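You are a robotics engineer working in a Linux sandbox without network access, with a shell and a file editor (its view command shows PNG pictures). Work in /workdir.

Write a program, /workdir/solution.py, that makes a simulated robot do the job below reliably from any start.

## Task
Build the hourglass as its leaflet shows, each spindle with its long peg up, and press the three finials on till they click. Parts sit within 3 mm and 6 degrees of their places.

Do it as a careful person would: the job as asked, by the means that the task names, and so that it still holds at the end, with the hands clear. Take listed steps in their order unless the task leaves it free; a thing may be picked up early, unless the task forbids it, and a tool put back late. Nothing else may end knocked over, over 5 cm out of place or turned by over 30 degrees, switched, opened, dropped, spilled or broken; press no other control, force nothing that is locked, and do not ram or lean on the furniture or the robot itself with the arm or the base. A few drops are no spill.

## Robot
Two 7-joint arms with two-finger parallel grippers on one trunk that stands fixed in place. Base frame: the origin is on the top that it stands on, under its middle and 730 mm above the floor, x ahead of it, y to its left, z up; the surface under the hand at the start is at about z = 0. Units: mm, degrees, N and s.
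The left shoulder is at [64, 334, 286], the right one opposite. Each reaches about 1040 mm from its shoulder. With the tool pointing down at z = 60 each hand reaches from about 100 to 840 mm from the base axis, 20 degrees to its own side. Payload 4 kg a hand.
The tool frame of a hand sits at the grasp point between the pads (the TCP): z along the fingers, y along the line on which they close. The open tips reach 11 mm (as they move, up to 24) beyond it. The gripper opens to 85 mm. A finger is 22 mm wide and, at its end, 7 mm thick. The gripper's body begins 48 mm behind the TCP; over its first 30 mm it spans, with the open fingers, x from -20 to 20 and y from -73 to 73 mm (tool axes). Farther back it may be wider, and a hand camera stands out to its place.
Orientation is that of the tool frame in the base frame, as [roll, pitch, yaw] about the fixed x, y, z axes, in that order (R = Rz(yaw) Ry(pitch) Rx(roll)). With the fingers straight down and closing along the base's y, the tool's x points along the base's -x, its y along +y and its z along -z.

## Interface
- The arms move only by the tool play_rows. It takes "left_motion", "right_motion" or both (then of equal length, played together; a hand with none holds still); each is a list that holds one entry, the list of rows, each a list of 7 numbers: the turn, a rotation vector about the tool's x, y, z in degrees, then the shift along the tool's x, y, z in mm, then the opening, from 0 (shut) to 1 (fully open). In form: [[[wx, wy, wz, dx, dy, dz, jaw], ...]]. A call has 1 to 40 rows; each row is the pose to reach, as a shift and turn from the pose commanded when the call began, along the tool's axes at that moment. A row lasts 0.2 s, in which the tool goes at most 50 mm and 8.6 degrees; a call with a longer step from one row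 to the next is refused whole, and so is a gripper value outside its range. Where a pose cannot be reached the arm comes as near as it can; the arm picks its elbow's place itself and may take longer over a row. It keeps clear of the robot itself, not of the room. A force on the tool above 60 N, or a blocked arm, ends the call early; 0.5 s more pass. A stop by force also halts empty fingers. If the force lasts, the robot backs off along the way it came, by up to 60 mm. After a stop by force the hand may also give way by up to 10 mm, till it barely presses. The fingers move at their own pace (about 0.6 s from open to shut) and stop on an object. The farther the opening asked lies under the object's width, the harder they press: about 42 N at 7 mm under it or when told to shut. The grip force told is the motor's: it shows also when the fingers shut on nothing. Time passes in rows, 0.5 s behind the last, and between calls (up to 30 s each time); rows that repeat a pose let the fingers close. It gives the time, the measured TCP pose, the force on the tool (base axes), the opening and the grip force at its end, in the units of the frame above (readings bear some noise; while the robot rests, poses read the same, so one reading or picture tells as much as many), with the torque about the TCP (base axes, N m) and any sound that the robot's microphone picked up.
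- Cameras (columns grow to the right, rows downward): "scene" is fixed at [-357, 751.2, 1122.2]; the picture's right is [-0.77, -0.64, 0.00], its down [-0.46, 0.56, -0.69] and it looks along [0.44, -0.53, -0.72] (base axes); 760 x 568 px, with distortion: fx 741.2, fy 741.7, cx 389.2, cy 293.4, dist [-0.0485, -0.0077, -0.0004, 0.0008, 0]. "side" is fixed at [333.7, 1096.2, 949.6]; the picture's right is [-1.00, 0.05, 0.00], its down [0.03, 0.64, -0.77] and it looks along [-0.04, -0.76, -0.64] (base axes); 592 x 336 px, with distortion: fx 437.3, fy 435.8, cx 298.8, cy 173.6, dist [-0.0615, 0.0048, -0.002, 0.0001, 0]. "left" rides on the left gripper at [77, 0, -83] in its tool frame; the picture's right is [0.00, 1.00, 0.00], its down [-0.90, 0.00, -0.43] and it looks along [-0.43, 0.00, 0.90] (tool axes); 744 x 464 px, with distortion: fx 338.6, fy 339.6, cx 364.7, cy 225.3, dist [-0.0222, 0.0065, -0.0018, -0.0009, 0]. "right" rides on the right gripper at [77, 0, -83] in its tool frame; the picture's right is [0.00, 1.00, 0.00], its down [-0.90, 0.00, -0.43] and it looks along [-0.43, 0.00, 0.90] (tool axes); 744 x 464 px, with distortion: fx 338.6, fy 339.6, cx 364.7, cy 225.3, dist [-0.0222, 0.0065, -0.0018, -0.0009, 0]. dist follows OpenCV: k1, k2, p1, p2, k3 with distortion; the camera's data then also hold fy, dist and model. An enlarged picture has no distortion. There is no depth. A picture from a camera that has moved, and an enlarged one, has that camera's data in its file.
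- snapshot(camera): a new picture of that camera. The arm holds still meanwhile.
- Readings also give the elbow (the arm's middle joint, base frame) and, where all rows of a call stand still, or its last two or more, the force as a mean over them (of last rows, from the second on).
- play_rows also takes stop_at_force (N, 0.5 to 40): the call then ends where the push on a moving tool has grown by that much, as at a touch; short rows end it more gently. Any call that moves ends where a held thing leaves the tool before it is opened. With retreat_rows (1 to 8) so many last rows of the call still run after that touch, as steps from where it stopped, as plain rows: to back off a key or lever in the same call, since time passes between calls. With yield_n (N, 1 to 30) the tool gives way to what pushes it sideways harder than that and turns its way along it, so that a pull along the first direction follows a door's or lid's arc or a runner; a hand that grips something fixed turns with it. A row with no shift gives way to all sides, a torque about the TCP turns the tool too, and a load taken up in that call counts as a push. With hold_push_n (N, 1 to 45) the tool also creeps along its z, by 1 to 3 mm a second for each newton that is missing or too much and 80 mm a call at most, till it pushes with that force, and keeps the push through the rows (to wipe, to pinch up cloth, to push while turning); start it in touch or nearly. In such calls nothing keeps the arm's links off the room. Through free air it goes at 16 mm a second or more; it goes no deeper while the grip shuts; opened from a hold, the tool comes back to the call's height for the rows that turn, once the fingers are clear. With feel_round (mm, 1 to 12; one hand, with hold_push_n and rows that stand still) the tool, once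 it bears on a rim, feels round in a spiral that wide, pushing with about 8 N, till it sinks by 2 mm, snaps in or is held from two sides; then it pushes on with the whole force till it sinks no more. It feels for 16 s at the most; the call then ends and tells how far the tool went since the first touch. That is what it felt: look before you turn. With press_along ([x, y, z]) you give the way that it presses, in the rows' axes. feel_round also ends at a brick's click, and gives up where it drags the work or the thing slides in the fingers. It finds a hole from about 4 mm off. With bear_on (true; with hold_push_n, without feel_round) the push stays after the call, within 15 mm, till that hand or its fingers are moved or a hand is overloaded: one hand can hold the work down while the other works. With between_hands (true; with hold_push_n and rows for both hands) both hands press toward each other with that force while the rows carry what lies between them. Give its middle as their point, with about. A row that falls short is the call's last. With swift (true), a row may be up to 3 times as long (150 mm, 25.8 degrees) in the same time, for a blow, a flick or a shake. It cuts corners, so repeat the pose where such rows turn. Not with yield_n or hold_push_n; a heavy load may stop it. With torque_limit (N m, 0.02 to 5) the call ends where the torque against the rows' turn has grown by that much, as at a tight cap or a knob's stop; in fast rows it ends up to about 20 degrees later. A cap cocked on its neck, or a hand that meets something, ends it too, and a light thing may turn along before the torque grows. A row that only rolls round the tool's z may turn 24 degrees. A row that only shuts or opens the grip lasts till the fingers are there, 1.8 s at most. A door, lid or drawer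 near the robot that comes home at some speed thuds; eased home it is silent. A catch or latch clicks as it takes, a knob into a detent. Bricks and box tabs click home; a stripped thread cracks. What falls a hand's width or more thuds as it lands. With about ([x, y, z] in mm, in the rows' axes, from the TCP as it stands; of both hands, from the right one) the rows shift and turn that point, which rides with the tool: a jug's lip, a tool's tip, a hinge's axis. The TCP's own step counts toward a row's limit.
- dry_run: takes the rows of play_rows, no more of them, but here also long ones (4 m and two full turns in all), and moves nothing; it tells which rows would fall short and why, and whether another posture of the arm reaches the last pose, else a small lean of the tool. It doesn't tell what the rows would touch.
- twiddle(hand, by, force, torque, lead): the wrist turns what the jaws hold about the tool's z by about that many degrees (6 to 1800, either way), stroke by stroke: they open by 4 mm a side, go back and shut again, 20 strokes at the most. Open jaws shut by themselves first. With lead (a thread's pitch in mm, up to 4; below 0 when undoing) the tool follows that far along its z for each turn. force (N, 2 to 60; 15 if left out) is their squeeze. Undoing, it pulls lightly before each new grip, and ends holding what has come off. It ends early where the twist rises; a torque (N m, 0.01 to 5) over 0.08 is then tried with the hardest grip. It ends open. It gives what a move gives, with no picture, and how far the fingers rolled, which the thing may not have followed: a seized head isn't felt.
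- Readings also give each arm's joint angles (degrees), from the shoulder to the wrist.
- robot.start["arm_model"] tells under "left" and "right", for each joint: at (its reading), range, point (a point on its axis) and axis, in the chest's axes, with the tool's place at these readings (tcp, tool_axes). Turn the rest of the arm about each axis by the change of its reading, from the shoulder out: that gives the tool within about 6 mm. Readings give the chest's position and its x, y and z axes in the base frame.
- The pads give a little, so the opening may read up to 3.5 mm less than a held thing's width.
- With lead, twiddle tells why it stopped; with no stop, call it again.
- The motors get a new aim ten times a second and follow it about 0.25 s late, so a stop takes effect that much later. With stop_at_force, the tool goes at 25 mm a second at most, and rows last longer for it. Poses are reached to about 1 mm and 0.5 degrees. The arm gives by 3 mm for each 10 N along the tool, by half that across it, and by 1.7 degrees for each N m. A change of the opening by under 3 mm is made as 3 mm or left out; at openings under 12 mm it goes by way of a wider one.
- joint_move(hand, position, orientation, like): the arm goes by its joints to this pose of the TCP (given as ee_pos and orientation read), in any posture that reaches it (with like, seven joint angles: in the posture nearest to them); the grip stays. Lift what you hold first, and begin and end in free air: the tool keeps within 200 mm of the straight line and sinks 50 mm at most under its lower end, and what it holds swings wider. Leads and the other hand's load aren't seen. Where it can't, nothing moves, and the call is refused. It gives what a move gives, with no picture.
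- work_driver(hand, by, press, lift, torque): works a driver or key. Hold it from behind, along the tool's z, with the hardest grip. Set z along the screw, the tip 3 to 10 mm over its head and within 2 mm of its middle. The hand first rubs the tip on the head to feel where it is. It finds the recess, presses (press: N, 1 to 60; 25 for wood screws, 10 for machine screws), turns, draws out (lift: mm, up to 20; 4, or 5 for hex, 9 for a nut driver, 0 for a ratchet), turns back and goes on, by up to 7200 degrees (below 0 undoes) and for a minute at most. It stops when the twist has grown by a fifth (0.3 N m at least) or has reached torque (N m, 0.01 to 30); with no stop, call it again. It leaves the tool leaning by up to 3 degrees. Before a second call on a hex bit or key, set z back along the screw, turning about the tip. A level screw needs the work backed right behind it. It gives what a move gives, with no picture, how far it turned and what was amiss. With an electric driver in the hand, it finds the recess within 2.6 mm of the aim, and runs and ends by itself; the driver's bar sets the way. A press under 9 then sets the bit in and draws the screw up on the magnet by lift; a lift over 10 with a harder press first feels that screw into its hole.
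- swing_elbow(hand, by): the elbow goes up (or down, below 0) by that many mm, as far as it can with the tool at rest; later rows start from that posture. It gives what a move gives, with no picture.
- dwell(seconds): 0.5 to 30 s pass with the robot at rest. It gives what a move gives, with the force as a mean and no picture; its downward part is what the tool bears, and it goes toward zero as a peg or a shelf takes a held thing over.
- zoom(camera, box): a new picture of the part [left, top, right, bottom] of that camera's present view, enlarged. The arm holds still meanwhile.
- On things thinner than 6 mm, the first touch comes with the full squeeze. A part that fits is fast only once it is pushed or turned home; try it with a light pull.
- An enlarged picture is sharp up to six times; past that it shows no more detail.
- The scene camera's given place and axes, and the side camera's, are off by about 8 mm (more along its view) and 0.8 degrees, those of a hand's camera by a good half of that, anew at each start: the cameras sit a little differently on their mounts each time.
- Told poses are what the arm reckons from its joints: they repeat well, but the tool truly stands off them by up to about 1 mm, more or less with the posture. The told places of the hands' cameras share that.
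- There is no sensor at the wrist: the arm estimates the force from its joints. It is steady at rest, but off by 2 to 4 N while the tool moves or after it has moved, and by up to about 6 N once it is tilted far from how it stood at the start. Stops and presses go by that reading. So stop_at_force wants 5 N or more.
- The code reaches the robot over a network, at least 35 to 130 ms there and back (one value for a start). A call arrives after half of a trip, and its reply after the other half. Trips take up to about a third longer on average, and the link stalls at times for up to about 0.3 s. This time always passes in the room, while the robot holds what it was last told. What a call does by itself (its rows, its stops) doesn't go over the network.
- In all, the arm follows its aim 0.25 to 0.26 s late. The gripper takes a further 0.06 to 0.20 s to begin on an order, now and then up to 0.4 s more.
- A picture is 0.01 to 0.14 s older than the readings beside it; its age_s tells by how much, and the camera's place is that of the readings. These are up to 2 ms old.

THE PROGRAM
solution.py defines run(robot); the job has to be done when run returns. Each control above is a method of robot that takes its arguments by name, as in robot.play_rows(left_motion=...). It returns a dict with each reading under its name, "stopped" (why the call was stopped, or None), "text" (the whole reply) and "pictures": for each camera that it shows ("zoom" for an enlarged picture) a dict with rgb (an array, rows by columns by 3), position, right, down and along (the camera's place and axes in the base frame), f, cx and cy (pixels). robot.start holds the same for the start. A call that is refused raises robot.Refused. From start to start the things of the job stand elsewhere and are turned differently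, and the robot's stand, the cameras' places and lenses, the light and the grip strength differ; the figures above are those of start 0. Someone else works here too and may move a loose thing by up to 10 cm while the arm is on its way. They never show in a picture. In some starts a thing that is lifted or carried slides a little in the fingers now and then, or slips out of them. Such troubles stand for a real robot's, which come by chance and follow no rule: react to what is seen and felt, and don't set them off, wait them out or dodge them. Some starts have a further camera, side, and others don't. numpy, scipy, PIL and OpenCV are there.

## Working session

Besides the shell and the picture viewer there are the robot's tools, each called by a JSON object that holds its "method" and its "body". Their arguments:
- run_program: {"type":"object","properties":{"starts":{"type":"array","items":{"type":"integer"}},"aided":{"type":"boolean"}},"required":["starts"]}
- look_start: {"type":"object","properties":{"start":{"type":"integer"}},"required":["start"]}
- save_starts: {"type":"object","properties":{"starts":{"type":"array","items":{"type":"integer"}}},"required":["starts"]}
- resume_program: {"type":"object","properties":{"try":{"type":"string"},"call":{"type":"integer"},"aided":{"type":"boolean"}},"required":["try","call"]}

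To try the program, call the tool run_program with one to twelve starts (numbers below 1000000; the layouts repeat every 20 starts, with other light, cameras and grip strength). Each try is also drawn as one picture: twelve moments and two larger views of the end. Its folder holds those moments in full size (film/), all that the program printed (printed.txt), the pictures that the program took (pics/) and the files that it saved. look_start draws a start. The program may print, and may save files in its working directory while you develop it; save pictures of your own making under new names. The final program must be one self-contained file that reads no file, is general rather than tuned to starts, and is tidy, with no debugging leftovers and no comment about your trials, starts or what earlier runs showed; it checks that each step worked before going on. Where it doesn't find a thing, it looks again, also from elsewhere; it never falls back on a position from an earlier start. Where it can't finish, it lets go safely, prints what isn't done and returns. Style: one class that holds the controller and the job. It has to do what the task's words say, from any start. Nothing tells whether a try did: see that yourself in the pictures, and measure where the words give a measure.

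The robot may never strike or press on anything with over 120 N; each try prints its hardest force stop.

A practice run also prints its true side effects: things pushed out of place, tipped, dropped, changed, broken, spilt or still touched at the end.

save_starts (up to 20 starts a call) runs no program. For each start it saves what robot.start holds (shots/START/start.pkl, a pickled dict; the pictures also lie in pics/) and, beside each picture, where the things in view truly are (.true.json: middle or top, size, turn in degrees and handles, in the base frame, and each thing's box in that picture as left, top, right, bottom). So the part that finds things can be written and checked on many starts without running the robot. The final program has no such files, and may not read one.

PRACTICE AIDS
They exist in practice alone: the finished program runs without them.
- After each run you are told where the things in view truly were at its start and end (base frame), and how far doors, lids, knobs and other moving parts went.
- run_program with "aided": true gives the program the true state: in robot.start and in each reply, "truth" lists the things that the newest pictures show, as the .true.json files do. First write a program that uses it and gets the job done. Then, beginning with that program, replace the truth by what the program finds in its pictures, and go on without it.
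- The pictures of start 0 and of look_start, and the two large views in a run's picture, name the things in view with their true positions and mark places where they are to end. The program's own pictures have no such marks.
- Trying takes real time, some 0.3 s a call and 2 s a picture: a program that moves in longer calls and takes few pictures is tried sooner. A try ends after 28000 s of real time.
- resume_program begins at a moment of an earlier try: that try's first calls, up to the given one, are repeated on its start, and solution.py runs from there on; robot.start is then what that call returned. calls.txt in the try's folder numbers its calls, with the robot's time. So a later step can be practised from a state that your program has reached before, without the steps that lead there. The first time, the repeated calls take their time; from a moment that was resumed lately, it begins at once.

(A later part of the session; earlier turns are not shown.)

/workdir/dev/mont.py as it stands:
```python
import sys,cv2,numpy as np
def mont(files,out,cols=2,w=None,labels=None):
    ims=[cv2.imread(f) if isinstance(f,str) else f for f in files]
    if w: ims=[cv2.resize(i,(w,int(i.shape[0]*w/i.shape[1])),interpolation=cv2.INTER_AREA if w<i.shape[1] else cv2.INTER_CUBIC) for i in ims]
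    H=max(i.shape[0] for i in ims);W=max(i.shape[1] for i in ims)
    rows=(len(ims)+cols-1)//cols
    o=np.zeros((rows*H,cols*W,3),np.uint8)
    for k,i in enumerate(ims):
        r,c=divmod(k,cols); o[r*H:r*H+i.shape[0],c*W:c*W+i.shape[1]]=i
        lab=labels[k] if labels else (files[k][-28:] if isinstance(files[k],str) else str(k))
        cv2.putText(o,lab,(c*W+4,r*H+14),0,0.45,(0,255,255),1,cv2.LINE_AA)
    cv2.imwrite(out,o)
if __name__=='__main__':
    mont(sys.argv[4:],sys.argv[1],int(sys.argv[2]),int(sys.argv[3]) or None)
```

{"method": "run_program", "body": {"starts": [0,8,11,2,3,5], "aided": true}}

```text
start 0: the program ran to its end; ended at 674 s after 275 calls; force stops 0; side effects: none; picture: runs/013_start0/film.png
truly, at the start (base frame, mm): hourglass foot middle [153.0, -100.0, 11.0], turned -11.0 degrees; cork seat middle [288.0, -281.0, 7.0], turned 142.0 degrees; sand glass middle [206.0, -271.0, 72.0], turned -70.0 degrees; knobbed hourglass top middle [343.0, -102.0, 16.0], turned -147.0 degrees; turned spindle middle [456.0, 268.0, 21.0], turned -122.0 degrees; turned spindle middle [429.0, 225.0, 21.0], turned -122.0 degrees; turned spindle middle [403.0, 183.0, 21.0], turned -122.0 degrees; acorn finial middle [281.0, 355.0, 13.0], turned 73.0 degrees; acorn finial middle [305.0, 464.0, 13.0], turned -13.0 degrees; acorn finial middle [208.0, 9.0, 13.0], turned -36.0 degrees; hourglass leaflet middle [558.0, -257.0, 133.0], turned -89.0 degrees; spindle cradle middle [423.0, 229.0, 9.0], turned -122.0 degrees
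truly, at the end (base frame, mm): hourglass foot middle [153.0, -100.0, 11.0], turned -11.0 degrees; cork seat middle [288.0, -281.0, 7.0], turned 142.0 degrees; sand glass middle [206.0, -271.0, 72.0], turned -70.0 degrees; knobbed hourglass top middle [343.0, -102.0, 16.0], turned -147.0 degrees; turned spindle middle [456.0, 268.0, 21.0], turned -122.0 degrees; turned spindle middle [429.0, 225.0, 21.0], turned -122.0 degrees; turned spindle middle [403.0, 183.0, 21.0], turned -122.0 degrees; acorn finial middle [281.0, 355.0, 13.0], turned 73.0 degrees; acorn finial middle [305.0, 464.0, 13.0], turned -13.0 degrees; acorn finial middle [208.0, 9.0, 13.0], turned -36.0 degrees; hourglass leaflet middle [558.0, -257.0, 133.0], turned -89.0 degrees; spindle cradle middle [423.0, 229.0, 9.0], turned -122.0 degrees
undone ['seat', 'glass', 'spindle', 'spindle', 'spindle', 'top', 'finial', 'finial', 'finial'] sim 674 calls 275 setbacks 10 real 1095 cpu 292

start 8: the program ran to its end; ended at 644 s after 284 calls; force stops 1, the hardest at 88 N; side effects: none; picture: runs/013_start8/film.png
truly, at the start (base frame, mm): hourglass foot middle [260.0, -236.0, 11.0], turned 67.0 degrees; cork seat middle [487.0, -458.0, 7.0], turned 135.0 degrees; sand glass middle [399.0, -136.0, 72.0], turned 99.0 degrees; knobbed hourglass top middle [333.0, -409.0, 16.0], turned 127.0 degrees; turned spindle middle [303.0, 222.0, 21.0], turned -72.0 degrees; turned spindle middle [318.0, 174.0, 21.0], turned -72.0 degrees; turned spindle middle [333.0, 126.0, 21.0], turned -72.0 degrees; acorn finial middle [284.0, -13.0, 13.0], turned -178.0 degrees; acorn finial middle [116.0, -117.0, 13.0], turned 88.0 degrees; acorn finial middle [60.0, 89.0, 13.0], turned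 -65.0 degrees; hourglass leaflet middle [637.0, -81.0, 133.0], turned -38.0 degrees; spindle cradle middle [310.0, 172.0, 9.0], turned -72.0 degrees
truly, at the end (base frame, mm): hourglass foot middle [260.0, -236.0, 11.0], turned 67.0 degrees; cork seat middle [260.0, -236.0, 24.0], turned -128.0 degrees; sand glass middle [260.0, -236.0, 94.0], turned -177.0 degrees; knobbed hourglass top middle [333.0, -409.0, 16.0], turned 127.0 degrees; turned spindle middle [219.0, -218.0, 100.0], turned 156.0 degrees; turned spindle middle [296.0, -209.0, 100.0], turned -129.0 degrees; turned spindle middle [241.0, -158.0, 9.0], turned -106.0 degrees; acorn finial middle [284.0, -13.0, 13.0], turned -178.0 degrees; acorn finial middle [116.0, -117.0, 13.0], turned 88.0 degrees; acorn finial middle [60.0, 89.0, 13.0], turned -65.0 degrees; spindle cradle middle [310.0, 172.0, 9.0], turned -72.0 degrees
truly, parts that move: window handle turns from 0 (shut) to 90 (open) degrees: 0 at the start, 0 to 0 on the way, 0 at the end
undone ['spindle', 'top', 'finial', 'finial', 'finial'] sim 644 calls 283 setbacks 22 real 1214 cpu 272

start 11: the program ran to its end; ended at 229 s after 79 calls; force stops 0; side effects: none; picture: runs/013_start11/film.png
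truly, at the start (base frame, mm): hourglass foot middle [612.0, 44.0, 11.0], turned 143.0 degrees; cork seat middle [219.0, -76.0, 7.0], turned 61.0 degrees; sand glass middle [300.0, -325.0, 72.0], turned -11.0 degrees; knobbed hourglass top middle [377.0, -140.0, 16.0], turned -8.0 degrees; turned spindle middle [447.0, 309.0, 21.0], turned -88.0 degrees; turned spindle middle [448.0, 259.0, 21.0], turned -88.0 degrees; turned spindle middle [449.0, 209.0, 21.0], turned -88.0 degrees; acorn finial middle [328.0, -39.0, 13.0], turned 51.0 degrees; acorn finial middle [313.0, 352.0, 13.0], turned -94.0 degrees; acorn finial middle [193.0, 187.0, 13.0], turned -20.0 degrees; spindle cradle middle [440.0, 259.0, 9.0], turned -88.0 degrees
truly, at the end (base frame, mm): hourglass foot middle [612.0, 44.0, 11.0], turned 143.0 degrees; cork seat middle [219.0, -76.0, 7.0], turned 61.0 degrees; sand glass middle [300.0, -325.0, 72.0], turned -11.0 degrees; knobbed hourglass top middle [377.0, -140.0, 16.0], turned -8.0 degrees; turned spindle middle [447.0, 309.0, 21.0], turned -88.0 degrees; turned spindle middle [448.0, 259.0, 21.0], turned -88.0 degrees; turned spindle middle [449.0, 209.0, 21.0], turned -88.0 degrees; acorn finial middle [328.0, -39.0, 13.0], turned 51.0 degrees; acorn finial middle [313.0, 352.0, 13.0], turned -94.0 degrees; acorn finial middle [193.0, 187.0, 13.0], turned -20.0 degrees; spindle cradle middle [440.0, 259.0, 9.0], turned -88.0 degrees; hourglass leaflet middle [602.0, -326.0, 133.0], turned -95.0 degrees; turned bowl middle [435.0, 670.0, 28.0], turned -90.0 degrees
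undone ['seat', 'glass', 'spindle', 'spindle', 'spindle', 'top', 'finial', 'finial', 'finial'] sim 229 calls 79 setbacks 23 real 581 cpu 261

start 2: the program ran to its end; ended at 765 s after 328 calls; force stops 0; side effects: none; picture: runs/013_start2/film.png
truly, at the start (base frame, mm): hourglass foot middle [465.0, 116.0, 11.0], turned 78.0 degrees; cork seat middle [291.0, 25.0, 7.0], turned -13.0 degrees; sand glass middle [262.0, -147.0, 72.0], turned 74.0 degrees; knobbed hourglass top middle [431.0, -211.0, 16.0], turned 104.0 degrees; turned spindle middle [369.0, 387.0, 21.0], turned -116.0 degrees; turned spindle middle [348.0, 342.0, 21.0], turned -116.0 degrees; turned spindle middle [326.0, 297.0, 21.0], turned -116.0 degrees; acorn finial middle [207.0, 174.0, 13.0], turned 89.0 degrees; acorn finial middle [288.0, 193.0, 13.0], turned -153.0 degrees; acorn finial middle [168.0, -12.0, 13.0], turned 103.0 degrees; turned bowl middle [435.0, 720.0, 28.0], turned -90.0 degrees; chuck leaflet middle [634.0, 790.0, 133.0], turned -90.0 degrees; spindle cradle middle [341.0, 346.0, 9.0], turned -116.0 degrees; hourglass leaflet middle [634.0, -210.0, 133.0], turned -90.0 degrees
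truly, at the end (base frame, mm): hourglass foot middle [465.0, 115.0, 11.0], turned 78.0 degrees; cork seat middle [465.0, 115.0, 24.0], turned 37.0 degrees; sand glass middle [465.0, 114.0, 94.0], turned 27.0 degrees; knobbed hourglass top middle [431.0, -211.0, 16.0], turned 104.0 degrees; turned spindle middle [369.0, 387.0, 21.0], turned -116.0 degrees; turned spindle middle [348.0, 342.0, 21.0], turned -116.0 degrees; turned spindle middle [326.0, 297.0, 21.0], turned -116.0 degrees; acorn finial middle [207.0, 174.0, 13.0], turned 89.0 degrees; acorn finial middle [288.0, 193.0, 13.0], turned -153.0 degrees; acorn finial middle [168.0, -12.0, 13.0], turned 103.0 degrees; spindle cradle middle [341.0, 346.0, 9.0], turned -116.0 degrees; hourglass leaflet middle [634.0, -210.0, 133.0], turned -90.0 degrees
undone ['glass', 'spindle', 'spindle', 'spindle', 'top', 'finial', 'finial', 'finial'] sim 765 calls 328 setbacks 9 real 1557 cpu 506

start 3: the program ran to its end; ended at 123 s after 50 calls; force stops 0; side effects: none; picture: runs/013_start3/film.png
truly, at the start (base frame, mm): hourglass foot middle [205.0, -24.0, 11.0], turned 137.0 degrees; cork seat middle [197.0, -178.0, 7.0], turned 154.0 degrees; sand glass middle [279.0, -215.0, 72.0], turned 57.0 degrees; knobbed hourglass top middle [207.0, -350.0, 16.0], turned -99.0 degrees; turned spindle middle [380.0, 317.0, 21.0], turned -93.0 degrees; turned spindle middle [377.0, 267.0, 21.0], turned -93.0 degrees; turned spindle middle [375.0, 217.0, 21.0], turned -93.0 degrees; acorn finial middle [437.0, 7.0, 13.0], turned 75.0 degrees; acorn finial middle [36.0, 217.0, 13.0], turned -124.0 degrees; acorn finial middle [251.0, 123.0, 13.0], turned 38.0 degrees; chuck leaflet middle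 [534.0, 740.0, 133.0], turned -90.0 degrees; hourglass leaflet middle [521.0, -269.0, 133.0], turned -90.0 degrees; turned bowl middle [335.0, 670.0, 28.0], turned -90.0 degrees; spindle cradle middle [370.0, 268.0, 9.0], turned -93.0 degrees
truly, at the end (base frame, mm): hourglass foot middle [205.0, -24.0, 11.0], turned 137.0 degrees; cork seat middle [197.0, -178.0, 7.0], turned 154.0 degrees; sand glass middle [279.0, -215.0, 72.0], turned 57.0 degrees; knobbed hourglass top middle [207.0, -350.0, 16.0], turned -99.0 degrees; turned spindle middle [380.0, 317.0, 21.0], turned -93.0 degrees; turned spindle middle [377.0, 267.0, 21.0], turned -93.0 degrees; turned spindle middle [375.0, 217.0, 21.0], turned -93.0 degrees; acorn finial middle [437.0, 7.0, 13.0], turned 75.0 degrees; acorn finial middle [36.0, 217.0, 13.0], turned -124.0 degrees; acorn finial middle [251.0, 123.0, 13.0], turned 38.0 degrees; hourglass leaflet middle [521.0, -269.0, 133.0], turned -90.0 degrees; spindle cradle middle [370.0, 268.0, 9.0], turned -93.0 degrees
RuntimeError('the right camera cannot be calibrated') real 257 cpu 66

start 5: the program ran to its end; ended at 127 s after 44 calls; force stops 0; side effects: none; picture: runs/013_start5/film.png
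truly, at the start (base frame, mm): hourglass foot middle [387.0, -165.0, 11.0], turned 80.0 degrees; cork seat middle [215.0, 245.0, 7.0], turned 141.0 degrees; sand glass middle [398.0, 205.0, 72.0], turned -160.0 degrees; knobbed hourglass top middle [213.0, 61.0, 16.0], turned -45.0 degrees; turned spindle middle [280.0, 520.0, 21.0], turned -70.0 degrees; turned spindle middle [297.0, 474.0, 21.0], turned -70.0 degrees; turned spindle middle [314.0, 427.0, 21.0], turned -70.0 degrees; acorn finial middle [150.0, 390.0, 13.0], turned 72.0 degrees; acorn finial middle [546.0, 261.0, 13.0], turned 43.0 degrees; acorn finial middle [303.0, 276.0, 13.0], turned -47.0 degrees; spindle cradle middle [290.0, 471.0, 9.0], turned -70.0 degrees; hourglass leaflet middle [633.0, -5.0, 133.0], turned -90.0 degrees
truly, at the end (base frame, mm): hourglass foot middle [387.0, -165.0, 11.0], turned 80.0 degrees; cork seat middle [215.0, 245.0, 7.0], turned 141.0 degrees; sand glass middle [398.0, 205.0, 72.0], turned -160.0 degrees; knobbed hourglass top middle [213.0, 61.0, 16.0], turned -45.0 degrees; turned spindle middle [280.0, 520.0, 21.0], turned -70.0 degrees; turned spindle middle [297.0, 474.0, 21.0], turned -70.0 degrees; turned spindle middle [314.0, 427.0, 21.0], turned -70.0 degrees; acorn finial middle [150.0, 390.0, 13.0], turned 72.0 degrees; acorn finial middle [546.0, 261.0, 13.0], turned 43.0 degrees; acorn finial middle [303.0, 276.0, 13.0], turned -47.0 degrees; hourglass leaflet middle [633.0, -5.0, 133.0], turned -90.0 degrees; spindle cradle middle [290.0, 471.0, 9.0], turned -70.0 degrees
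RuntimeError('the right camera cannot be calibrated') real 259 cpu 74
```

```bash
cd /workdir && cut -c1-170 runs/013_start3/log.txt | head -90
```

```text
  #1 pl t1 504.5 451.6 277.9 F 0.6 1.2 2.4 w 85.3 (2s)
  #2 pl t3 504.4 451.3 349.6 F 0.1 -1.0 -0.5 w 85.3 (2s)
  #3 pr t4 315.4 -11.8 285.8 F 0.2 0.6 0.0 w 85.3 (1s)
  #4 pr t6 316.0 -12.4 350.2 F -0.6 1.7 -0.2 w 85.3 (2s)
  #5 jl t9 484.7 463.9 373.7 F 0.4 0.6 -1.3 w 85.3 (4s)
  #6 pl t10 484.8 464.0 373.6 F 0.4 0.6 -1.3 w 85.3 (1s)
  #8 pl t11 464.1 425.5 364.3 F -0.3 0.1 0.9 w 85.3 (1s)
  #10 pl t13 495.8 401.7 386.8 F -0.1 0.4 2.0 w 85.3 (1s)
   noted spindle 1 [367.6  263.58  21.  ] off [-1.9 -3.9  0. ] yaw -0.5 tilt 90.0/90
   noted spindle 2 [363.06 215.18  21.  ] off [-4.5 -2.2  0. ] yaw -0.3 tilt 90.0/90
   noted spindle 3 [373.17 312.9   21.  ] off [ 0.7 -4.6  0. ] yaw -0.5 tilt 90.0/90
   noted seat 4 [ 727.72 1019.49    7.  ] off [ 530.7 1197.5    0. ] tilt 0.0/0
> park right
> park right
> park right
> park right
  #12 jl t38 399.5 463.0 386.9 F 0.2 0.3 0.7 w 85.3 (24s)
  #13 pl t39 399.9 462.9 386.9 F 0.2 0.3 0.8 w 85.3 (1s)
  #15 pl t40 378.5 423.8 382.2 F 0.2 -0.1 -0.5 w 85.3 (1s)
  #17 pl t41 415.1 401.1 397.0 F 1.0 -1.2 -0.2 w 85.3 (1s)
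   noted finial 5 [255.14 118.5   12.5 ] off [ 4.1 -4.5 -0.5] tilt 0.0/0
   noted glass 6 [533.01 927.09  72.  ] off [ 254.  1142.1    0. ] tilt 0.0/0
   noted top 7 [348.22 642.9    8.  ] off [141.2 992.9   0. ] yaw 36.0 tilt 0.0/0
  #19 jl t55 169.3 618.4 380.5 F -1.4 -2.7 0.0 w 85.3 (13s)
  #20 pl t56 169.7 618.3 380.5 F -1.5 -2.3 0.0 w 85.3 (1s)
  #22 pl t57 191.3 578.9 372.6 F -0.6 0.5 1.1 w 85.3 (2s)
  #24 pl t58 231.2 601.3 378.2 F -0.3 0.6 1.0 w 85.3 (1s)
> park right
  #26 jl t74 440.4 639.2 564.2 F -0.5 0.3 1.9 w 85.3 (12s)
  #27 pl t74 440.4 639.2 564.2 F -0.5 0.1 1.8 w 85.3 (1s)
  #29 pl t76 418.5 678.5 566.1 F -0.5 1.3 1.0 w 85.3 (1s)
  #31 pl t77 379.4 655.6 567.2 F 0.5 0.2 2.4 w 85.3 (1s)
  #33 jl t83 214.3 755.5 514.5 F -0.5 0.1 -1.0 w 85.3 (6s)
  #34 pl t84 214.6 755.4 514.6 F -0.4 0.2 -1.0 w 85.3 (1s)
  #36 pl t86 170.0 754.2 514.3 F -1.5 1.0 0.3 w 85.3 (1s)
  #38 pl t87 169.2 710.7 515.0 F 0.1 0.1 -1.0 w 85.3 (1s)
> calibrate left
> park right
  #40 jl t92 368.3 519.4 385.8 F -1.9 1.4 1.8 w 85.3 (5s)
  #41 jl t95 342.4 290.0 268.3 F -0.6 1.3 0.9 w 85.3 (3s)
  #42 pl t96 342.7 290.2 268.5 F -0.5 1.3 0.8 w 85.3 (1s)
  #44 jl t99 413.8 251.3 148.3 F 0.7 0.7 1.2 w 85.3 (3s)
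  #45 pl t100 413.8 251.4 148.4 F 0.8 0.6 1.2 w 85.3 (1s)
  #47 jl t104 372.1 298.6 215.6 F -1.9 -1.2 0.5 w 85.3 (4s)
  #48 pl t105 372.0 298.6 215.4 F -1.9 -1.4 0.4 w 85.3 (1s)
   camera spindle 0.87 [ 0.15 -1.81 -0.62  0.24  0.33  0.02 -0.14]
   camera spindle 0.46 [-15.38   0.21   8.14  -0.21   2.78  -0.12   0.93]
> calibrate right
> park left
  #50 jl t123 439.7 430.8 400.4 F 0.0 0.5 0.3 w 85.3 (15s)
> park right
Setback: there is no resting place for the right arm.
> park right
Setback: there is no resting place for the right arm.
> park right
Setback: there is no resting place for the right arm.
Not done: seat, glass, spindle, spindle, spindle, top, finial, finial, finial.
Traceback (most recent call last):
  File "solution.py", line 1596, in logged_run
    try: m=d.job()
           ~~~~~^^
  File "solution.py", line 1636, in job
    try: self.build()
         ~~~~~~~~~~^^
  File "solution.py", line 1543, in build
    self.survey()
    ~~~~~~~~~~~^^
  File "solution.py", line 1161, in survey
    self.calibrate(hand)
    ~~~~~~~~~~~~~~^^^^^^
  File "solution.py", line 1606, in f
    try: return getattr(super(Dev,self),name)(*a,**k)
                ~~~~~~~~~~~~~~~~~~~~~~~~~~~~~^^^^^^^^
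  File "solution.py", line 1181, in calibrate
    raise RuntimeError(f'the {hand} camera cannot be calibrated')
RuntimeError: the right camera cannot be calibrated
{'play_rows': 27, 'joint_move': 89, 'snapshot': 18, 'zoom': 3}
```

```bash
cd /workdir && for s in 0 11 2 5 8; do echo "== $s"; grep -v '^  #' runs/013_start$s/log.txt | cut -c1-150 | uniq | head -48; done
```

```text
== 0
   noted spindle 1 [419.39 244.18  21.  ] off [-3.2 15.2  0. ] yaw 0.1 tilt 90.0/90
   noted spindle 2 [442.92 285.48  21.  ] off [-6.7 13.5  0. ] yaw 0.1 tilt 90.0/90
   noted spindle 3 [397.57 200.56  21.  ] off [ 0.9 13.6  0. ] yaw 0.0 tilt 90.0/90
   noted top 4 [365.62 -90.32   8.  ] off [22.6 11.7  0. ] yaw 6.5 tilt 0.0/0
   noted finial 5 [218.45  16.54  12.5 ] off [10.4  7.5 -0.5] tilt 0.0/0
   noted finial 6 [310.31 474.67  12.5 ] off [ 5.3 10.7 -0.5] tilt 0.0/0
   noted finial 7 [291.13 360.56  12.5 ] off [10.1  5.6 -0.5] tilt 0.0/0
> park left
   noted glass 8 [ 204.82 -271.83   72.  ] off [-1.2 -0.8  0. ] tilt 0.0/0
   noted foot 9 [150.2  -94.58  11.  ] off [-2.8  5.4  0. ] yaw 0.6 tilt 0.0/0
   noted seat 10 [ 288.66 -281.93    7.  ] off [ 0.7 -0.9  0. ] tilt 0.0/0
> park left
> park right
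> calibrate left
   camera foot 0.22 [-3.1   5.61 -0.21  1.39  0.84 -0.53  0.27]
   camera top 0.22 [-2.86  4.09 -2.89  0.89  0.8  -0.45  0.53]
> park right
   camera foot 0.73 [ 6.44  1.72 11.64 -0.07  0.18 -0.53 -2.33]
   camera top 0.57 [ 7.01  0.75 30.49  0.2   0.23 -1.43 -9.79]
> calibrate right
> park left
   camera foot 0.24 [-0.98  3.12 -8.05  0.06  0.31 -0.19  0.82]
   camera top 0.24 [  0.87  -0.94 -12.14  -0.74  -0.09  -0.44   1.37]
   camera foot 0.63 [-0.16 -1.27  6.31  0.32 -0.27 -0.32 -3.64]
   camera top 0.49 [ 2.26  0.21 22.74  1.2  -0.7  -0.66 -9.54]
   camera seat 0.79 [-2.98 -2.85  8.92 -0.22  0.24 -0.28 -5.32]
   noted spindle 11 [398.58 186.73  21.  ] off [ 2.  -0.2  0. ] yaw 0.4 tilt 90.0/90
   noted spindle 12 [452.54 275.15  26.66] off [2.9 3.2 5.6] yaw 0.6 tilt 90.2/90
   noted spindle 13 [425.06 228.31  27.03] off [ 2.5 -0.6  6. ] yaw 0.6 tilt 89.9/90
   noted glass 14 [ 206.65 -271.87   84.83] off [ 0.7 -0.9 12.8] tilt 1.0/0
   noted top 15 [ 341.91 -100.54   24.02] off [-1.1  1.5 16. ] yaw -0.1 tilt 0.4/0
   noted foot 16 [151.34 -96.53  26.46] off [-1.7  3.5 15.5] yaw 0.6 tilt 0.4/0
   noted seat 17 [ 288.93 -275.83   16.51] off [0.9 5.2 9.5] tilt 0.2/0
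   noted finial 18 [210.11   5.71  12.5 ] off [ 2.1 -3.3 -0.5] tilt 0.0/0
   noted finial 19 [302.96 466.18  12.5 ] off [-2.   2.2 -0.5] tilt 0.0/0
   noted finial 20 [279.69 352.02  12.5 ] off [-1.3 -3.  -0.5] tilt 0.0/0
> fetch seat
> take right seat 17
   PART seat shares 0.33 0.33 moved [0. 0. 0.] off [0.9 5.2 9.5] tilt 0.2/0
Setback: the seat is not where it was.
> fetch seat
> search seat
> park left
> park right
   noted seat 21 [ 290.05 -280.57   18.75] off [ 2.1  0.4 11.7] tilt 1.4/0
> fetch seat
> take right seat 21
   PART seat shares 0.34 0.37 moved [0. 0. 0.] off [ 2.1  0.4 11.7] tilt 1.4/0
== 11
> park right
   noted spindle 1 [437.55 258.22  21.  ] off [-3.  -0.6  0. ] yaw -0.9 tilt 90.0/90
   noted spindle 2 [435.79 311.12  21.  ] off [-3.7  2.3  0. ] yaw -0.4 tilt 90.0/90
   noted top 3 [ 366.69 -143.87    8.  ] off [-10.3  -3.9   0. ] yaw -0.6 tilt 0.0/0
   noted spindle 4 [438.4  206.63  21.  ] off [-3.1 -2.2  0. ] yaw -1.0 tilt 90.0/90
   noted foot 5 [610.89  39.97  11.  ] off [-1.1 -4.   0. ] yaw 0.2 tilt 0.0/0
   noted seat 6 [212.76 -74.85   7.  ] off [-6.2  1.2  0. ] tilt 0.0/0
   noted finial 7 [318.99 -36.61  12.5 ] off [-9.   2.4 -0.5] tilt 0.0/0
   noted finial 8 [309.8  342.62  12.5 ] off [-3.2 -9.4 -0.5] tilt 0.0/0
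   noted finial 9 [200.02 178.5   12.5 ] off [ 7.  -8.5 -0.5] tilt 0.0/0
> park right
> calibrate left
> park right
   camera spindle 0.82 [ 2.24  4.96 -7.23  0.2   0.01 -0.28  0.45]
   camera spindle 0.45 [-14.6    3.23   4.88   0.54   2.89   0.45  -2.27]
> calibrate right
   camera foot 0.61 [ 0.75  1.65 -3.37 -0.09  0.43  0.42 -0.23]
   camera top 0.72 [ 1.04  0.11  4.86  0.03  0.39 -0.01 -1.78]
   noted spindle 10 [440.71 308.73  21.  ] off [ 1.2 -0.1  0. ] yaw -0.5 tilt 90.0/90
   noted spindle 11 [441.62 257.16  21.  ] off [ 1.1 -1.7  0. ] yaw -0.6 tilt 90.0/90
   noted spindle 12 [442.85 207.19  21.  ] off [ 1.3 -1.6  0. ] yaw -0.6 tilt 90.0/90
   noted top 13 [ 375.88 -141.93    8.  ] off [-1.1 -1.9  0. ] yaw 0.2 tilt 0.0/0
   noted foot 14 [612.77  41.93  11.  ] off [ 0.8 -2.1  0. ] yaw -1.1 tilt 0.0/0
   noted seat 15 [218.51 -77.02   7.  ] off [-0.5 -1.   0. ] tilt 0.0/0
   noted finial 16 [329.09 -41.47  12.5 ] off [ 1.1 -2.5 -0.5] tilt 0.0/0
   noted finial 17 [315.77 350.65  12.5 ] off [ 2.8 -1.4 -0.5] tilt 0.0/0
   noted finial 18 [193.05 185.75  12.5 ] off [ 0.  -1.3 -0.5] tilt 0.0/0
> fetch seat
> take left seat 15
> park right
Setback: there is no resting place for the right arm.
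> fetch seat
> take left seat 15
> park right
Setback: there is no resting place for the right arm.
> fetch seat
> take left seat 15
> park right
Setback: there is no resting place for the right arm.
> fetch seat
> take left seat 15
> park right
Setback: there is no resting place for the right arm.
> fetch seat
> take left seat 15
> park right
Setback: there is no resting place for the right arm.
> fetch seat
== 2
   noted spindle 1 [365.27 393.    21.  ] off [3.  2.8 0. ] yaw 0.4 tilt 90.0/90
   noted spindle 2 [345.67 347.71  21.  ] off [4.4 2.5 0. ] yaw 0.3 tilt 90.0/90
   noted spindle 3 [324.45 301.93  21.  ] off [5.2 1.7 0. ] yaw 0.2 tilt 90.0/90
   noted foot 4 [462.49 116.26  11.  ] off [-2.5  0.3  0. ] yaw 1.2 tilt 0.0/0
   noted finial 5 [214.31 177.24  12.5 ] off [ 7.3  3.2 -0.5] tilt 0.0/0
   noted finial 6 [297.77 197.51  12.5 ] off [ 9.8  4.5 -0.5] tilt 0.0/0
   noted seat 7 [302.73  33.56   7.  ] off [11.7  8.6  0. ] tilt 0.0/0
   noted glass 8 [ 264.26 -158.15   72.  ] off [  2.3 -11.1   0. ] tilt 0.0/0
   noted finial 9 [171.33 -11.26  12.5 ] off [ 3.3  0.7 -0.5] tilt 0.0/0
> park right
   noted top 10 [ 432.7 -214.9    8. ] off [ 1.7 -3.9  0. ] yaw -0.4 tilt 0.0/0
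> calibrate left
   camera foot 0.74 [-0.83  1.07  6.69 -0.35  0.12 -0.25 -3.78]
   camera top 0.55 [ 0.64  0.7  18.82  0.06 -0.11 -0.48 -7.67]
> calibrate right
   camera foot 0.54 [-0.39  3.53 -4.87  0.18  0.07  0.2   3.27]
   camera top 0.78 [ 0.37 -0.14  7.33 -0.34 -0.14  0.09 -1.06]
   noted top 11 [ 430.28 -209.68   19.72] off [-0.7  1.3 11.7] yaw -0.4 tilt 0.5/0
   noted spindle 12 [342.67 346.07  25.76] off [1.4 0.8 4.7] yaw 0.1 tilt 90.4/90
   noted foot 13 [464.36 117.22  21.04] off [-0.6  1.2 10. ] yaw 0.2 tilt 1.2/0
   noted spindle 14 [320.51 300.69  28.63] off [1.2 0.4 7.6] yaw -0.1 tilt 90.0/90
   noted spindle 15 [364.25 387.83  33.75] off [ 2.  -2.4 12.7] yaw 0.4 tilt 90.3/90
   noted glass 16 [ 259.91 -146.79   72.  ] off [-2.1  0.2  0. ] tilt 0.0/0
   noted seat 17 [290.93  21.23  11.21] off [-0.1 -3.8  4.2] tilt 0.6/0
   noted finial 18 [286.6  195.05  12.5 ] off [-1.4  2.  -0.5] tilt 0.0/0
   noted finial 19 [208.86 173.89  12.5 ] off [ 1.9 -0.1 -0.5] tilt 0.0/0
   noted finial 20 [166.55 -10.68  12.5 ] off [-1.5  1.3 -0.5] tilt 0.0/0
> fetch seat
> take left seat 17
   PART seat shares 0.67 0.31 moved [-2.16  3.5  -4.21] off [-2.2 -0.3  0. ] tilt 0.0/0
   lowered, left [ 0.44 -0.16  0.18]
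> insert left
   LOAD seat share 0.83 best 0.83 n 327 moved [-2.04  0.21  3.17] 1.1 off [-0.7 -0.4 -3.3] tilt 0.6/1
   HOSTS seat share 0.38 n 422 moved [-0.3  -0.83 -1.46] -1.1 off [-0.9  0.4  8.6] yaw -0.9 tilt 1.2/0
> find_assembly 
> park left
> park right
Setback: the foot had to be looked for.
> insert left
> park right
   LOAD seat share 0.84 best 0.84 n 327 moved [ 0.06 -0.01 -0.03] 0.1 off [-0.6  0.1 -2.8] tilt 0.7/1
   HOSTS seat share 0.76 n 409 moved [-0.94  0.25 -4.46] 0.5 off [-0.5 -0.4 -0.7] yaw 0.7 tilt 0.5/0
   lowered, left [ 0.54 -0.43 -2.28]
   HOSTS seat share 0.84 n 467 moved [-0.27 -0.56  0.91] -0.4 off [-0.8  0.1  0.2] yaw 0.3 tilt 0.1/0
   PLACED seat True share 0.83 n 291 tilt 0.6 off [-0.9 -0.4  0. ] tilt 0.6/0
> fetch glass
> take left glass 16
   PART glass shares 0.41 0.41 moved [ 1.5  -1.34  0.  ] off [-0.6 -1.1  0. ] tilt 0.0/0
== 5
   noted spindle 1 [265.71 539.51  21.  ] off [-7.2 22.   0. ] yaw -0.5 tilt 90.0/90
   noted glass 2 [393.67 218.05  72.  ] off [-4.3 13.1  0. ] tilt 0.0/0
   noted top 3 [214.85  63.14   8.  ] off [1.9 2.1 0. ] yaw -0.5 tilt 0.0/0
   noted foot 4 [ 400.27 -150.33   11.  ] off [13.3 14.7  0. ] yaw 0.2 tilt 0.0/0
   noted seat 5 [218.27 258.73   7.  ] off [ 3.3 13.7  0. ] tilt 0.0/0
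   noted finial 6 [306.61 315.56  12.5 ] off [ 3.6 39.6 -0.5] tilt 0.0/0
   noted finial 7 [532.09 280.91  12.5 ] off [-13.9  19.9  -0.5] tilt 0.0/0
   noted finial 8 [165.4  407.54  12.5 ] off [15.4 17.5 -0.5] tilt 0.0/0
   noted spindle 9 [267.2  518.79  21.  ] off [-19.9  -3.7   0. ] yaw 179.5 tilt 90.0/90
> park right
   noted spindle 10 [314.61 417.39  21.  ] off [ 7.7 -7.1  0. ] yaw -0.5 tilt 90.0/90
> calibrate left
> park right
   camera seat 0.87 [ 2.99  1.71 -3.34  0.33  0.59  0.29  0.65]
> calibrate right
> park left
Not done: seat, glass, spindle, spindle, spindle, top, finial, finial, finial.
Traceback (most recent call last):
  File "solution.py", line 1596, in logged_run
    try: m=d.job()
           ~~~~~^^
  File "solution.py", line 1636, in job
    try: self.build()
         ~~~~~~~~~~^^
  File "solution.py", line 1543, in build
    self.survey()
    ~~~~~~~~~~~^^
  File "solution.py", line 1161, in survey
    self.calibrate(hand)
    ~~~~~~~~~~~~~~^^^^^^
  File "solution.py", line 1606, in f
    try: return getattr(super(Dev,self),name)(*a,**k)
                ~~~~~~~~~~~~~~~~~~~~~~~~~~~~~^^^^^^^^
  File "solution.py", line 1181, in calibrate
    raise RuntimeError(f'the {hand} camera cannot be calibrated')
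RuntimeError: the right camera cannot be calibrated
{'play_rows': 23, 'joint_move': 93, 'snapshot': 16, 'zoom': 4}
== 8
   noted glass 1 [ 397.23 -143.32   72.  ] off [-1.8 -7.3  0. ] tilt 0.0/0
   noted spindle 2 [298.98 225.54  21.  ] off [3.1 5.8 0. ] yaw -0.2 tilt 90.0/90
   noted finial 3 [291.19 -18.23  12.5 ] off [ 7.2 -5.2 -0.5] tilt 0.0/0
   noted top 4 [ 259.   -224.96    8.  ] off [-74. 184.   0.] yaw -53.1 tilt 0.0/0
   noted spindle 5 [304.22 175.48  21.  ] off [-6.6  3.7  0. ] yaw -0.4 tilt 90.0/90
   noted seat 6 [ 477.04 -447.82    7.  ] off [-10.   10.2   0. ] tilt 0.0/0
> park left
   noted finial 7 [ 124.38 -126.24   12.5 ] off [ 8.4 -9.2 -0.5] tilt 0.0/0
   noted finial 8 [60.2  85.77 12.5 ] off [ 0.2 -3.2 -0.5] tilt 0.0/0
   noted foot 9 [ 342.42 -406.86   11.  ] off [  82.4 -170.9    0. ] yaw -59.4 tilt 0.0/0
> park left
   noted spindle 10 [335.89 131.98  21.  ] off [10.1  8.2  0. ] yaw -0.8 tilt 90.0/90
> park left
> calibrate left
   camera spindle 0.84 [-2.1   2.59 -3.82  0.52  0.25  0.29  0.03]
   camera spindle 0.33 [-3.39  1.55 -8.43  0.23  0.27  1.41  2.11]
> calibrate right
   camera foot 0.72 [-1.19  0.06 -7.34  0.2   0.3   0.19 -1.31]
   camera top 0.55 [-0.69  2.52  3.14  1.12  0.07 -0.51 -3.69]
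   noted glass 11 [ 398.12 -137.39   72.  ] off [-0.9 -1.4  0. ] tilt 0.0/0
   noted top 12 [ 333.22 -410.39   18.28] off [ 0.3 -1.4 10.3] yaw 0.4 tilt 0.3/0
   noted spindle 13 [296.29 219.67  21.  ] off [ 0.4 -0.1  0. ] yaw -0.5 tilt 90.0/90
   noted foot 14 [ 259.33 -236.81   16.19] off [-0.7 -0.8  5.2] yaw -0.1 tilt 0.3/0
   noted spindle 15 [326.7  120.52  27.75] off [ 0.8 -3.2  6.7] yaw -0.3 tilt 90.0/90
   noted spindle 16 [310.75 172.34  21.  ] off [-0.1  0.6  0. ] yaw -0.7 tilt 90.0/90
   noted seat 17 [ 488.09 -458.24   13.54] off [ 1.1 -0.2  6.5] tilt 0.6/0
   noted finial 18 [ 113.65 -117.94   12.5 ] off [-2.4 -0.9 -0.5] tilt 0.0/0
   noted finial 19 [282.8  -13.39  12.5 ] off [-1.2 -0.4 -0.5] tilt 0.0/0
   noted finial 20 [61.39 90.24 12.5 ] off [ 1.4  1.2 -0.5] tilt 0.0/0
> fetch seat
> take right seat 17
   PART seat shares 0.59 0.39 moved [-3.83 -2.46 -1.81] off [-2.6 -2.7  4.7] tilt 1.2/0
   lowered, left [ 0.03  0.03 -0.28]
Setback: the right hand has missed the seat.
> fetch seat
> take right seat 17
   PART seat shares 0.63 0.36 moved [-0.    5.74 -4.73] off [ 0.2 -3.   0. ] tilt 0.0/0
   lowered, left [-0.1  -0.49  0.19]
> insert right
   LOAD seat share 0.82 best 0.82 n 319 moved [-2.43  0.39  1.33] 0.6 off [-0.3 -0.5 -0.9] tilt 1.0/0
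   HOSTS seat share 0.77 n 441 moved [ 0.45 -0.01 -5.11] -0.1 off [-0.2 -0.8  0.1] yaw -0.1 tilt 0.2/0
   lowered, left [ 0.2  -0.21 -1.52]
   HOSTS seat share 0.82 n 485 moved [0.4  0.22 0.4 ] -0.0 off [ 0.1 -0.6  0.5] yaw -0.2 tilt 0.1/0
   PLACED seat True share 0.80 n 288 tilt 0.6 off [ 0.5 -0.5  0.6] tilt 0.6/0
> fetch glass
> take right glass 11
   PART glass shares 0.63 0.63 moved [0.78 0.27 0.  ] off [-0.1 -1.1  0. ] tilt 0.0/0
   lowered, left [ 0.35 -0.22  0.36]
```

```bash
cd /workdir && cat dev/cl.py dev/t7.py dev/vis.py; ls runs/013_start3 runs/013_start3/pics | head -50
```

```text
from vis import *
def plot(r,walls=None):
    d=pickle.load(open(r+'/moves.pkl','rb')); P=d['cloud']; s=int(r.split('start')[1])%20
    im=np.full((400,640,3),255,np.uint8); px=lambda p:(int(320-p[1]*.22),int(350-p[0]*.22))
    for p in P[np.argsort(P[:,2])]:
        c=tuple(int(x) for x in cv2.applyColorMap(np.uint8([[np.clip(p[2]/2,0,255)]]),cv2.COLORMAP_JET)[0,0]) if p[2]>25 else (215,215,215); cv2.circle(im,px(p),1,c,-1)
    for h,dist,*_ in walls or [(S.yaw_of(p),p[:3,3]@p[:3,0]-z[0]) for n,p,z in d['room'][::2]]:
        R=S.turn([0,0,h]); cv2.line(im,px(R@[dist,-2000,0]),px(R@[dist,2000,0]),(255,0,255))
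    for t in things(s):
        if 'leaflet' in t['name']: cv2.polylines(im,[np.array([px(t['centre']+S.turn([0,0,t['yaw']])@[x,y,0]) for x,y in((-210,-96),(210,-96),(210,96),(-210,96))])],True,(0,0,0))
    cv2.circle(im,px([0,0]),5,(0,0,0),-1); cv2.putText(im,r[5:],(5,390),0,.5,(0,0,0)); cv2.rectangle(im,(0,0),(639,399),(0,0,0))
    return im
if __name__=='__main__':
    ims=[plot(r) for r in sys.argv[1:]]; ims+=[ims[0]*0]*(len(ims)%2)
    cv2.imwrite('v/a.png',np.vstack([np.hstack(ims[i:i+2]) for i in range(0,len(ims),2)]))
from vis import *
for r in sys.argv[1:]:
    d=pickle.load(open(r+'/moves.pkl','rb')); print(r,[(h,round(x),s) for h,x,s in S.walls_among(d['cloud'])])
    V=load_run(r,lambda m:m['tag'] in('calibrate',))
    for hand in S.HANDS:
        cal=[v for v in V if v.m['hand']==hand][-4:]
        kind,pose,_=min(cal[0].m['parts'],key=lambda p:sum(np.linalg.norm(S.project(v,S.centre_of(*p[:2]))-[372,232]) for v in cal))
        f=max((S.fit_camera(cal,*b) for b in S.look_alikes(kind,pose)),key=lambda f:f.share); print('  ',hand,f.kind,f'{f.share:.3f}',f.correction*[1,1,1,1,1,1,100])
import sys; sys.path[:0]=['.','dev']
import pickle,time,json,cv2,numpy as np
from mont import mont; from lay import things
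import solution as S
from types import SimpleNamespace
np.set_printoptions(precision=2,suppress=True,linewidth=170)
def loadv(path):
    path=path.replace('.png',''); d=json.load(open(path+'.json')); d['rgb']=cv2.imread(path+'.png')[:,:,::-1]
    v=S.view_of(d); v.blind=np.zeros(v.shades.shape[:2],bool); return v
def bgr(v):
    L=v.shades@np.linalg.inv(np.array([[1,1,1/3],[0,-2,1/3],[-1,1,1/3]])); im=np.exp(L)-6
    return np.ascontiguousarray(np.clip(im*(200/np.quantile(im,.98)),0,255)[:,:,::-1]).astype(np.uint8)
def draw(v,bodies,screens=(),im=None,col=None,k=1,reach=.5):
    im=cv2.resize(bgr(v),None,fx=k,fy=k,interpolation=cv2.INTER_CUBIC) if im is None else im
    p,a=S.visible_edges(v,bodies,list(screens))
    if len(p)<2: return im
    t,w=S.nearest_steps(v,p,a,reach)
    for q,ww in zip(S.project(v,p),w): cv2.circle(im,tuple((((q+.5)*k-.5)*8).astype(int)),8,col or ((0,255,0) if ww>.4 else (0,0,255)),-1,cv2.LINE_AA,3)
    return im
def crop(v,im,bodies,k=1,pad=15):
    p=np.concatenate([S.project(v,S.edges_of(kd,ps,v.pose[:3,3])[0]) for kd,ps in bodies])*k
    lo=np.maximum(p.min(0)-pad,0).astype(int); hi=(p.max(0)+pad).astype(int); return im[lo[1]:hi[1],lo[0]:hi[0]]
def fitbox(im,w,h):
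    f=min(w/im.shape[1],h/im.shape[0]); return cv2.resize(im,None,fx=f,fy=f,interpolation=cv2.INTER_AREA if f<1 else cv2.INTER_CUBIC)
KIND={'hourglass foot':'foot','cork seat':'seat','sand glass':'glass','knobbed hourglass top':'top','turned spindle':'spindle','acorn finial':'finial'}
def true_pose(t):
    k=KIND[t['name']]; c=np.array(t['centre'],float)
    if k=='spindle':
        ax=S.turn([0,0,t['yaw']])@[0,1,0]; return S.pose_of(c-7.5*ax,S.axes_from(ax,S.UP))
    return S.pose_of(c*[1,1,0])@S.spin(t['yaw']+90)
def true_parts(s): return [(KIND[t['name']],true_pose(t)) for t in things(s) if t['name'] in KIND]
import glob,os
def load_run(r,pred=lambda m:True):
    meta=pickle.load(open(r+'/meta.pkl','rb'))
    fs=[f for f in sorted(glob.glob(r+'/pics/*.png'),key=lambda f:int(os.path.basename(f).split('_')[0])) if not os.path.basename(f).startswith('000')]
    assert len(fs)==len(meta),(len(fs),len(meta))
    out=[]
    for m,f in zip(meta,fs):
        if pred(m):
            v=loadv(f); v.told=v.pose; v.slack=np.r_[m['slack'],m['slack'][0]/400][:7]; v.lens=m.get('lens',v.lens); v.hand=m['hand']; v.pose=m['pose']; v.fingers=m['fingers']; v.balls=m['balls']; v.blind=S.covered_by(v,*v.balls); v.m=m; v.file=f; out.append(v)
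    return out
runs/013_start3:
calls.txt
film
film.png
log.txt
meta.pkl
moves.pkl
pics
printed.txt
solution.py

runs/013_start3/pics:
000_left.json
000_left.png
000_right.json
000_right.png
000_scene.json
000_scene.png
000_side.json
000_side.png
008_left.json
008_left.png
011_left.json
011_left.png
013_left.json
013_left.png
017_left.json
017_left.png
019_left.json
019_left.png
021_left.json
021_left.png
025_left.json
025_left.png
027_left.json
027_left.png
029_left.json
029_left.png
033_left.json
033_left.png
035_left.json
035_left.png
037_left.json
037_left.png
041_left.json
041_left.png
043_left.json
043_left.png
045_left.json
045_left.png
```

```bash
cd /workdir && python dev/cl.py runs/013_start{0,2,3,5,8,11} && cat dev/lay.py dev/fake.py
```

```text
import json,glob,numpy as np
def things(s):
    T={}
    for f in glob.glob(f'/workdir/shots/{s}/pics/*.true.json'):
        d=json.load(open(f))
        for t in (d if isinstance(d,list) else d['things']): T[t['name']+str(t['centre'])]=t
    return list(T.values())
"""A kinematic stand-in for the robot: no pictures, no contact."""
import pickle,numpy as np,sys
from scipy.spatial.transform import Rotation
class Fake:
    class Refused(Exception): pass
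    def __init__(s,S,start):
        s.S=S; s.start=pickle.load(open(f'/workdir/shots/{start}/start.pkl','rb')); s.st=dict(s.start); s.n=0
        s.arms={h:S.arm_from_model(s.start['arm_model'][h],np.array(s.start['chest position'])) for h in S.HANDS}
    def rep(s):
        s.n+=1; return dict(s.st,stopped=None,text='')
    def set(s,h,q):
        T=s.S.forward(s.arms[h],q)[0][0]
        s.st[h+'_joint angles']=list(q); s.st[h+'_ee_pos']=T[:3,3].tolist(); s.st[h+'_orientation']=Rotation.from_matrix(T[:3,:3]).as_euler('xyz',degrees=True).tolist()
    def joint_move(s,hand,position,orientation,like): s.set(hand,np.array(like)); return s.rep()
    def play_rows(s,**a):
        for h in s.S.HANDS:
            if h+'_motion' in a:
                q=np.array([s.st[h+'_joint angles']]); T0=s.S.forward(s.arms[h],q)[0][0]
                for row in a[h+'_motion'][0]:
                    q,ok=s.S.follow(s.arms[h],q,(T0@s.S.pose_of(row[3:6],s.S.turn(row[:3])))[None])
                s.set(h,q[0]); s.st[h+'_width']=row[6]*85
        return s.rep()
    def snapshot(s,camera): return s.rep()
    def dwell(s,seconds): return s.rep()
    def zoom(s,camera,box): return dict(s.rep(),pictures={'zoom':s.start['pictures'][camera]})
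```

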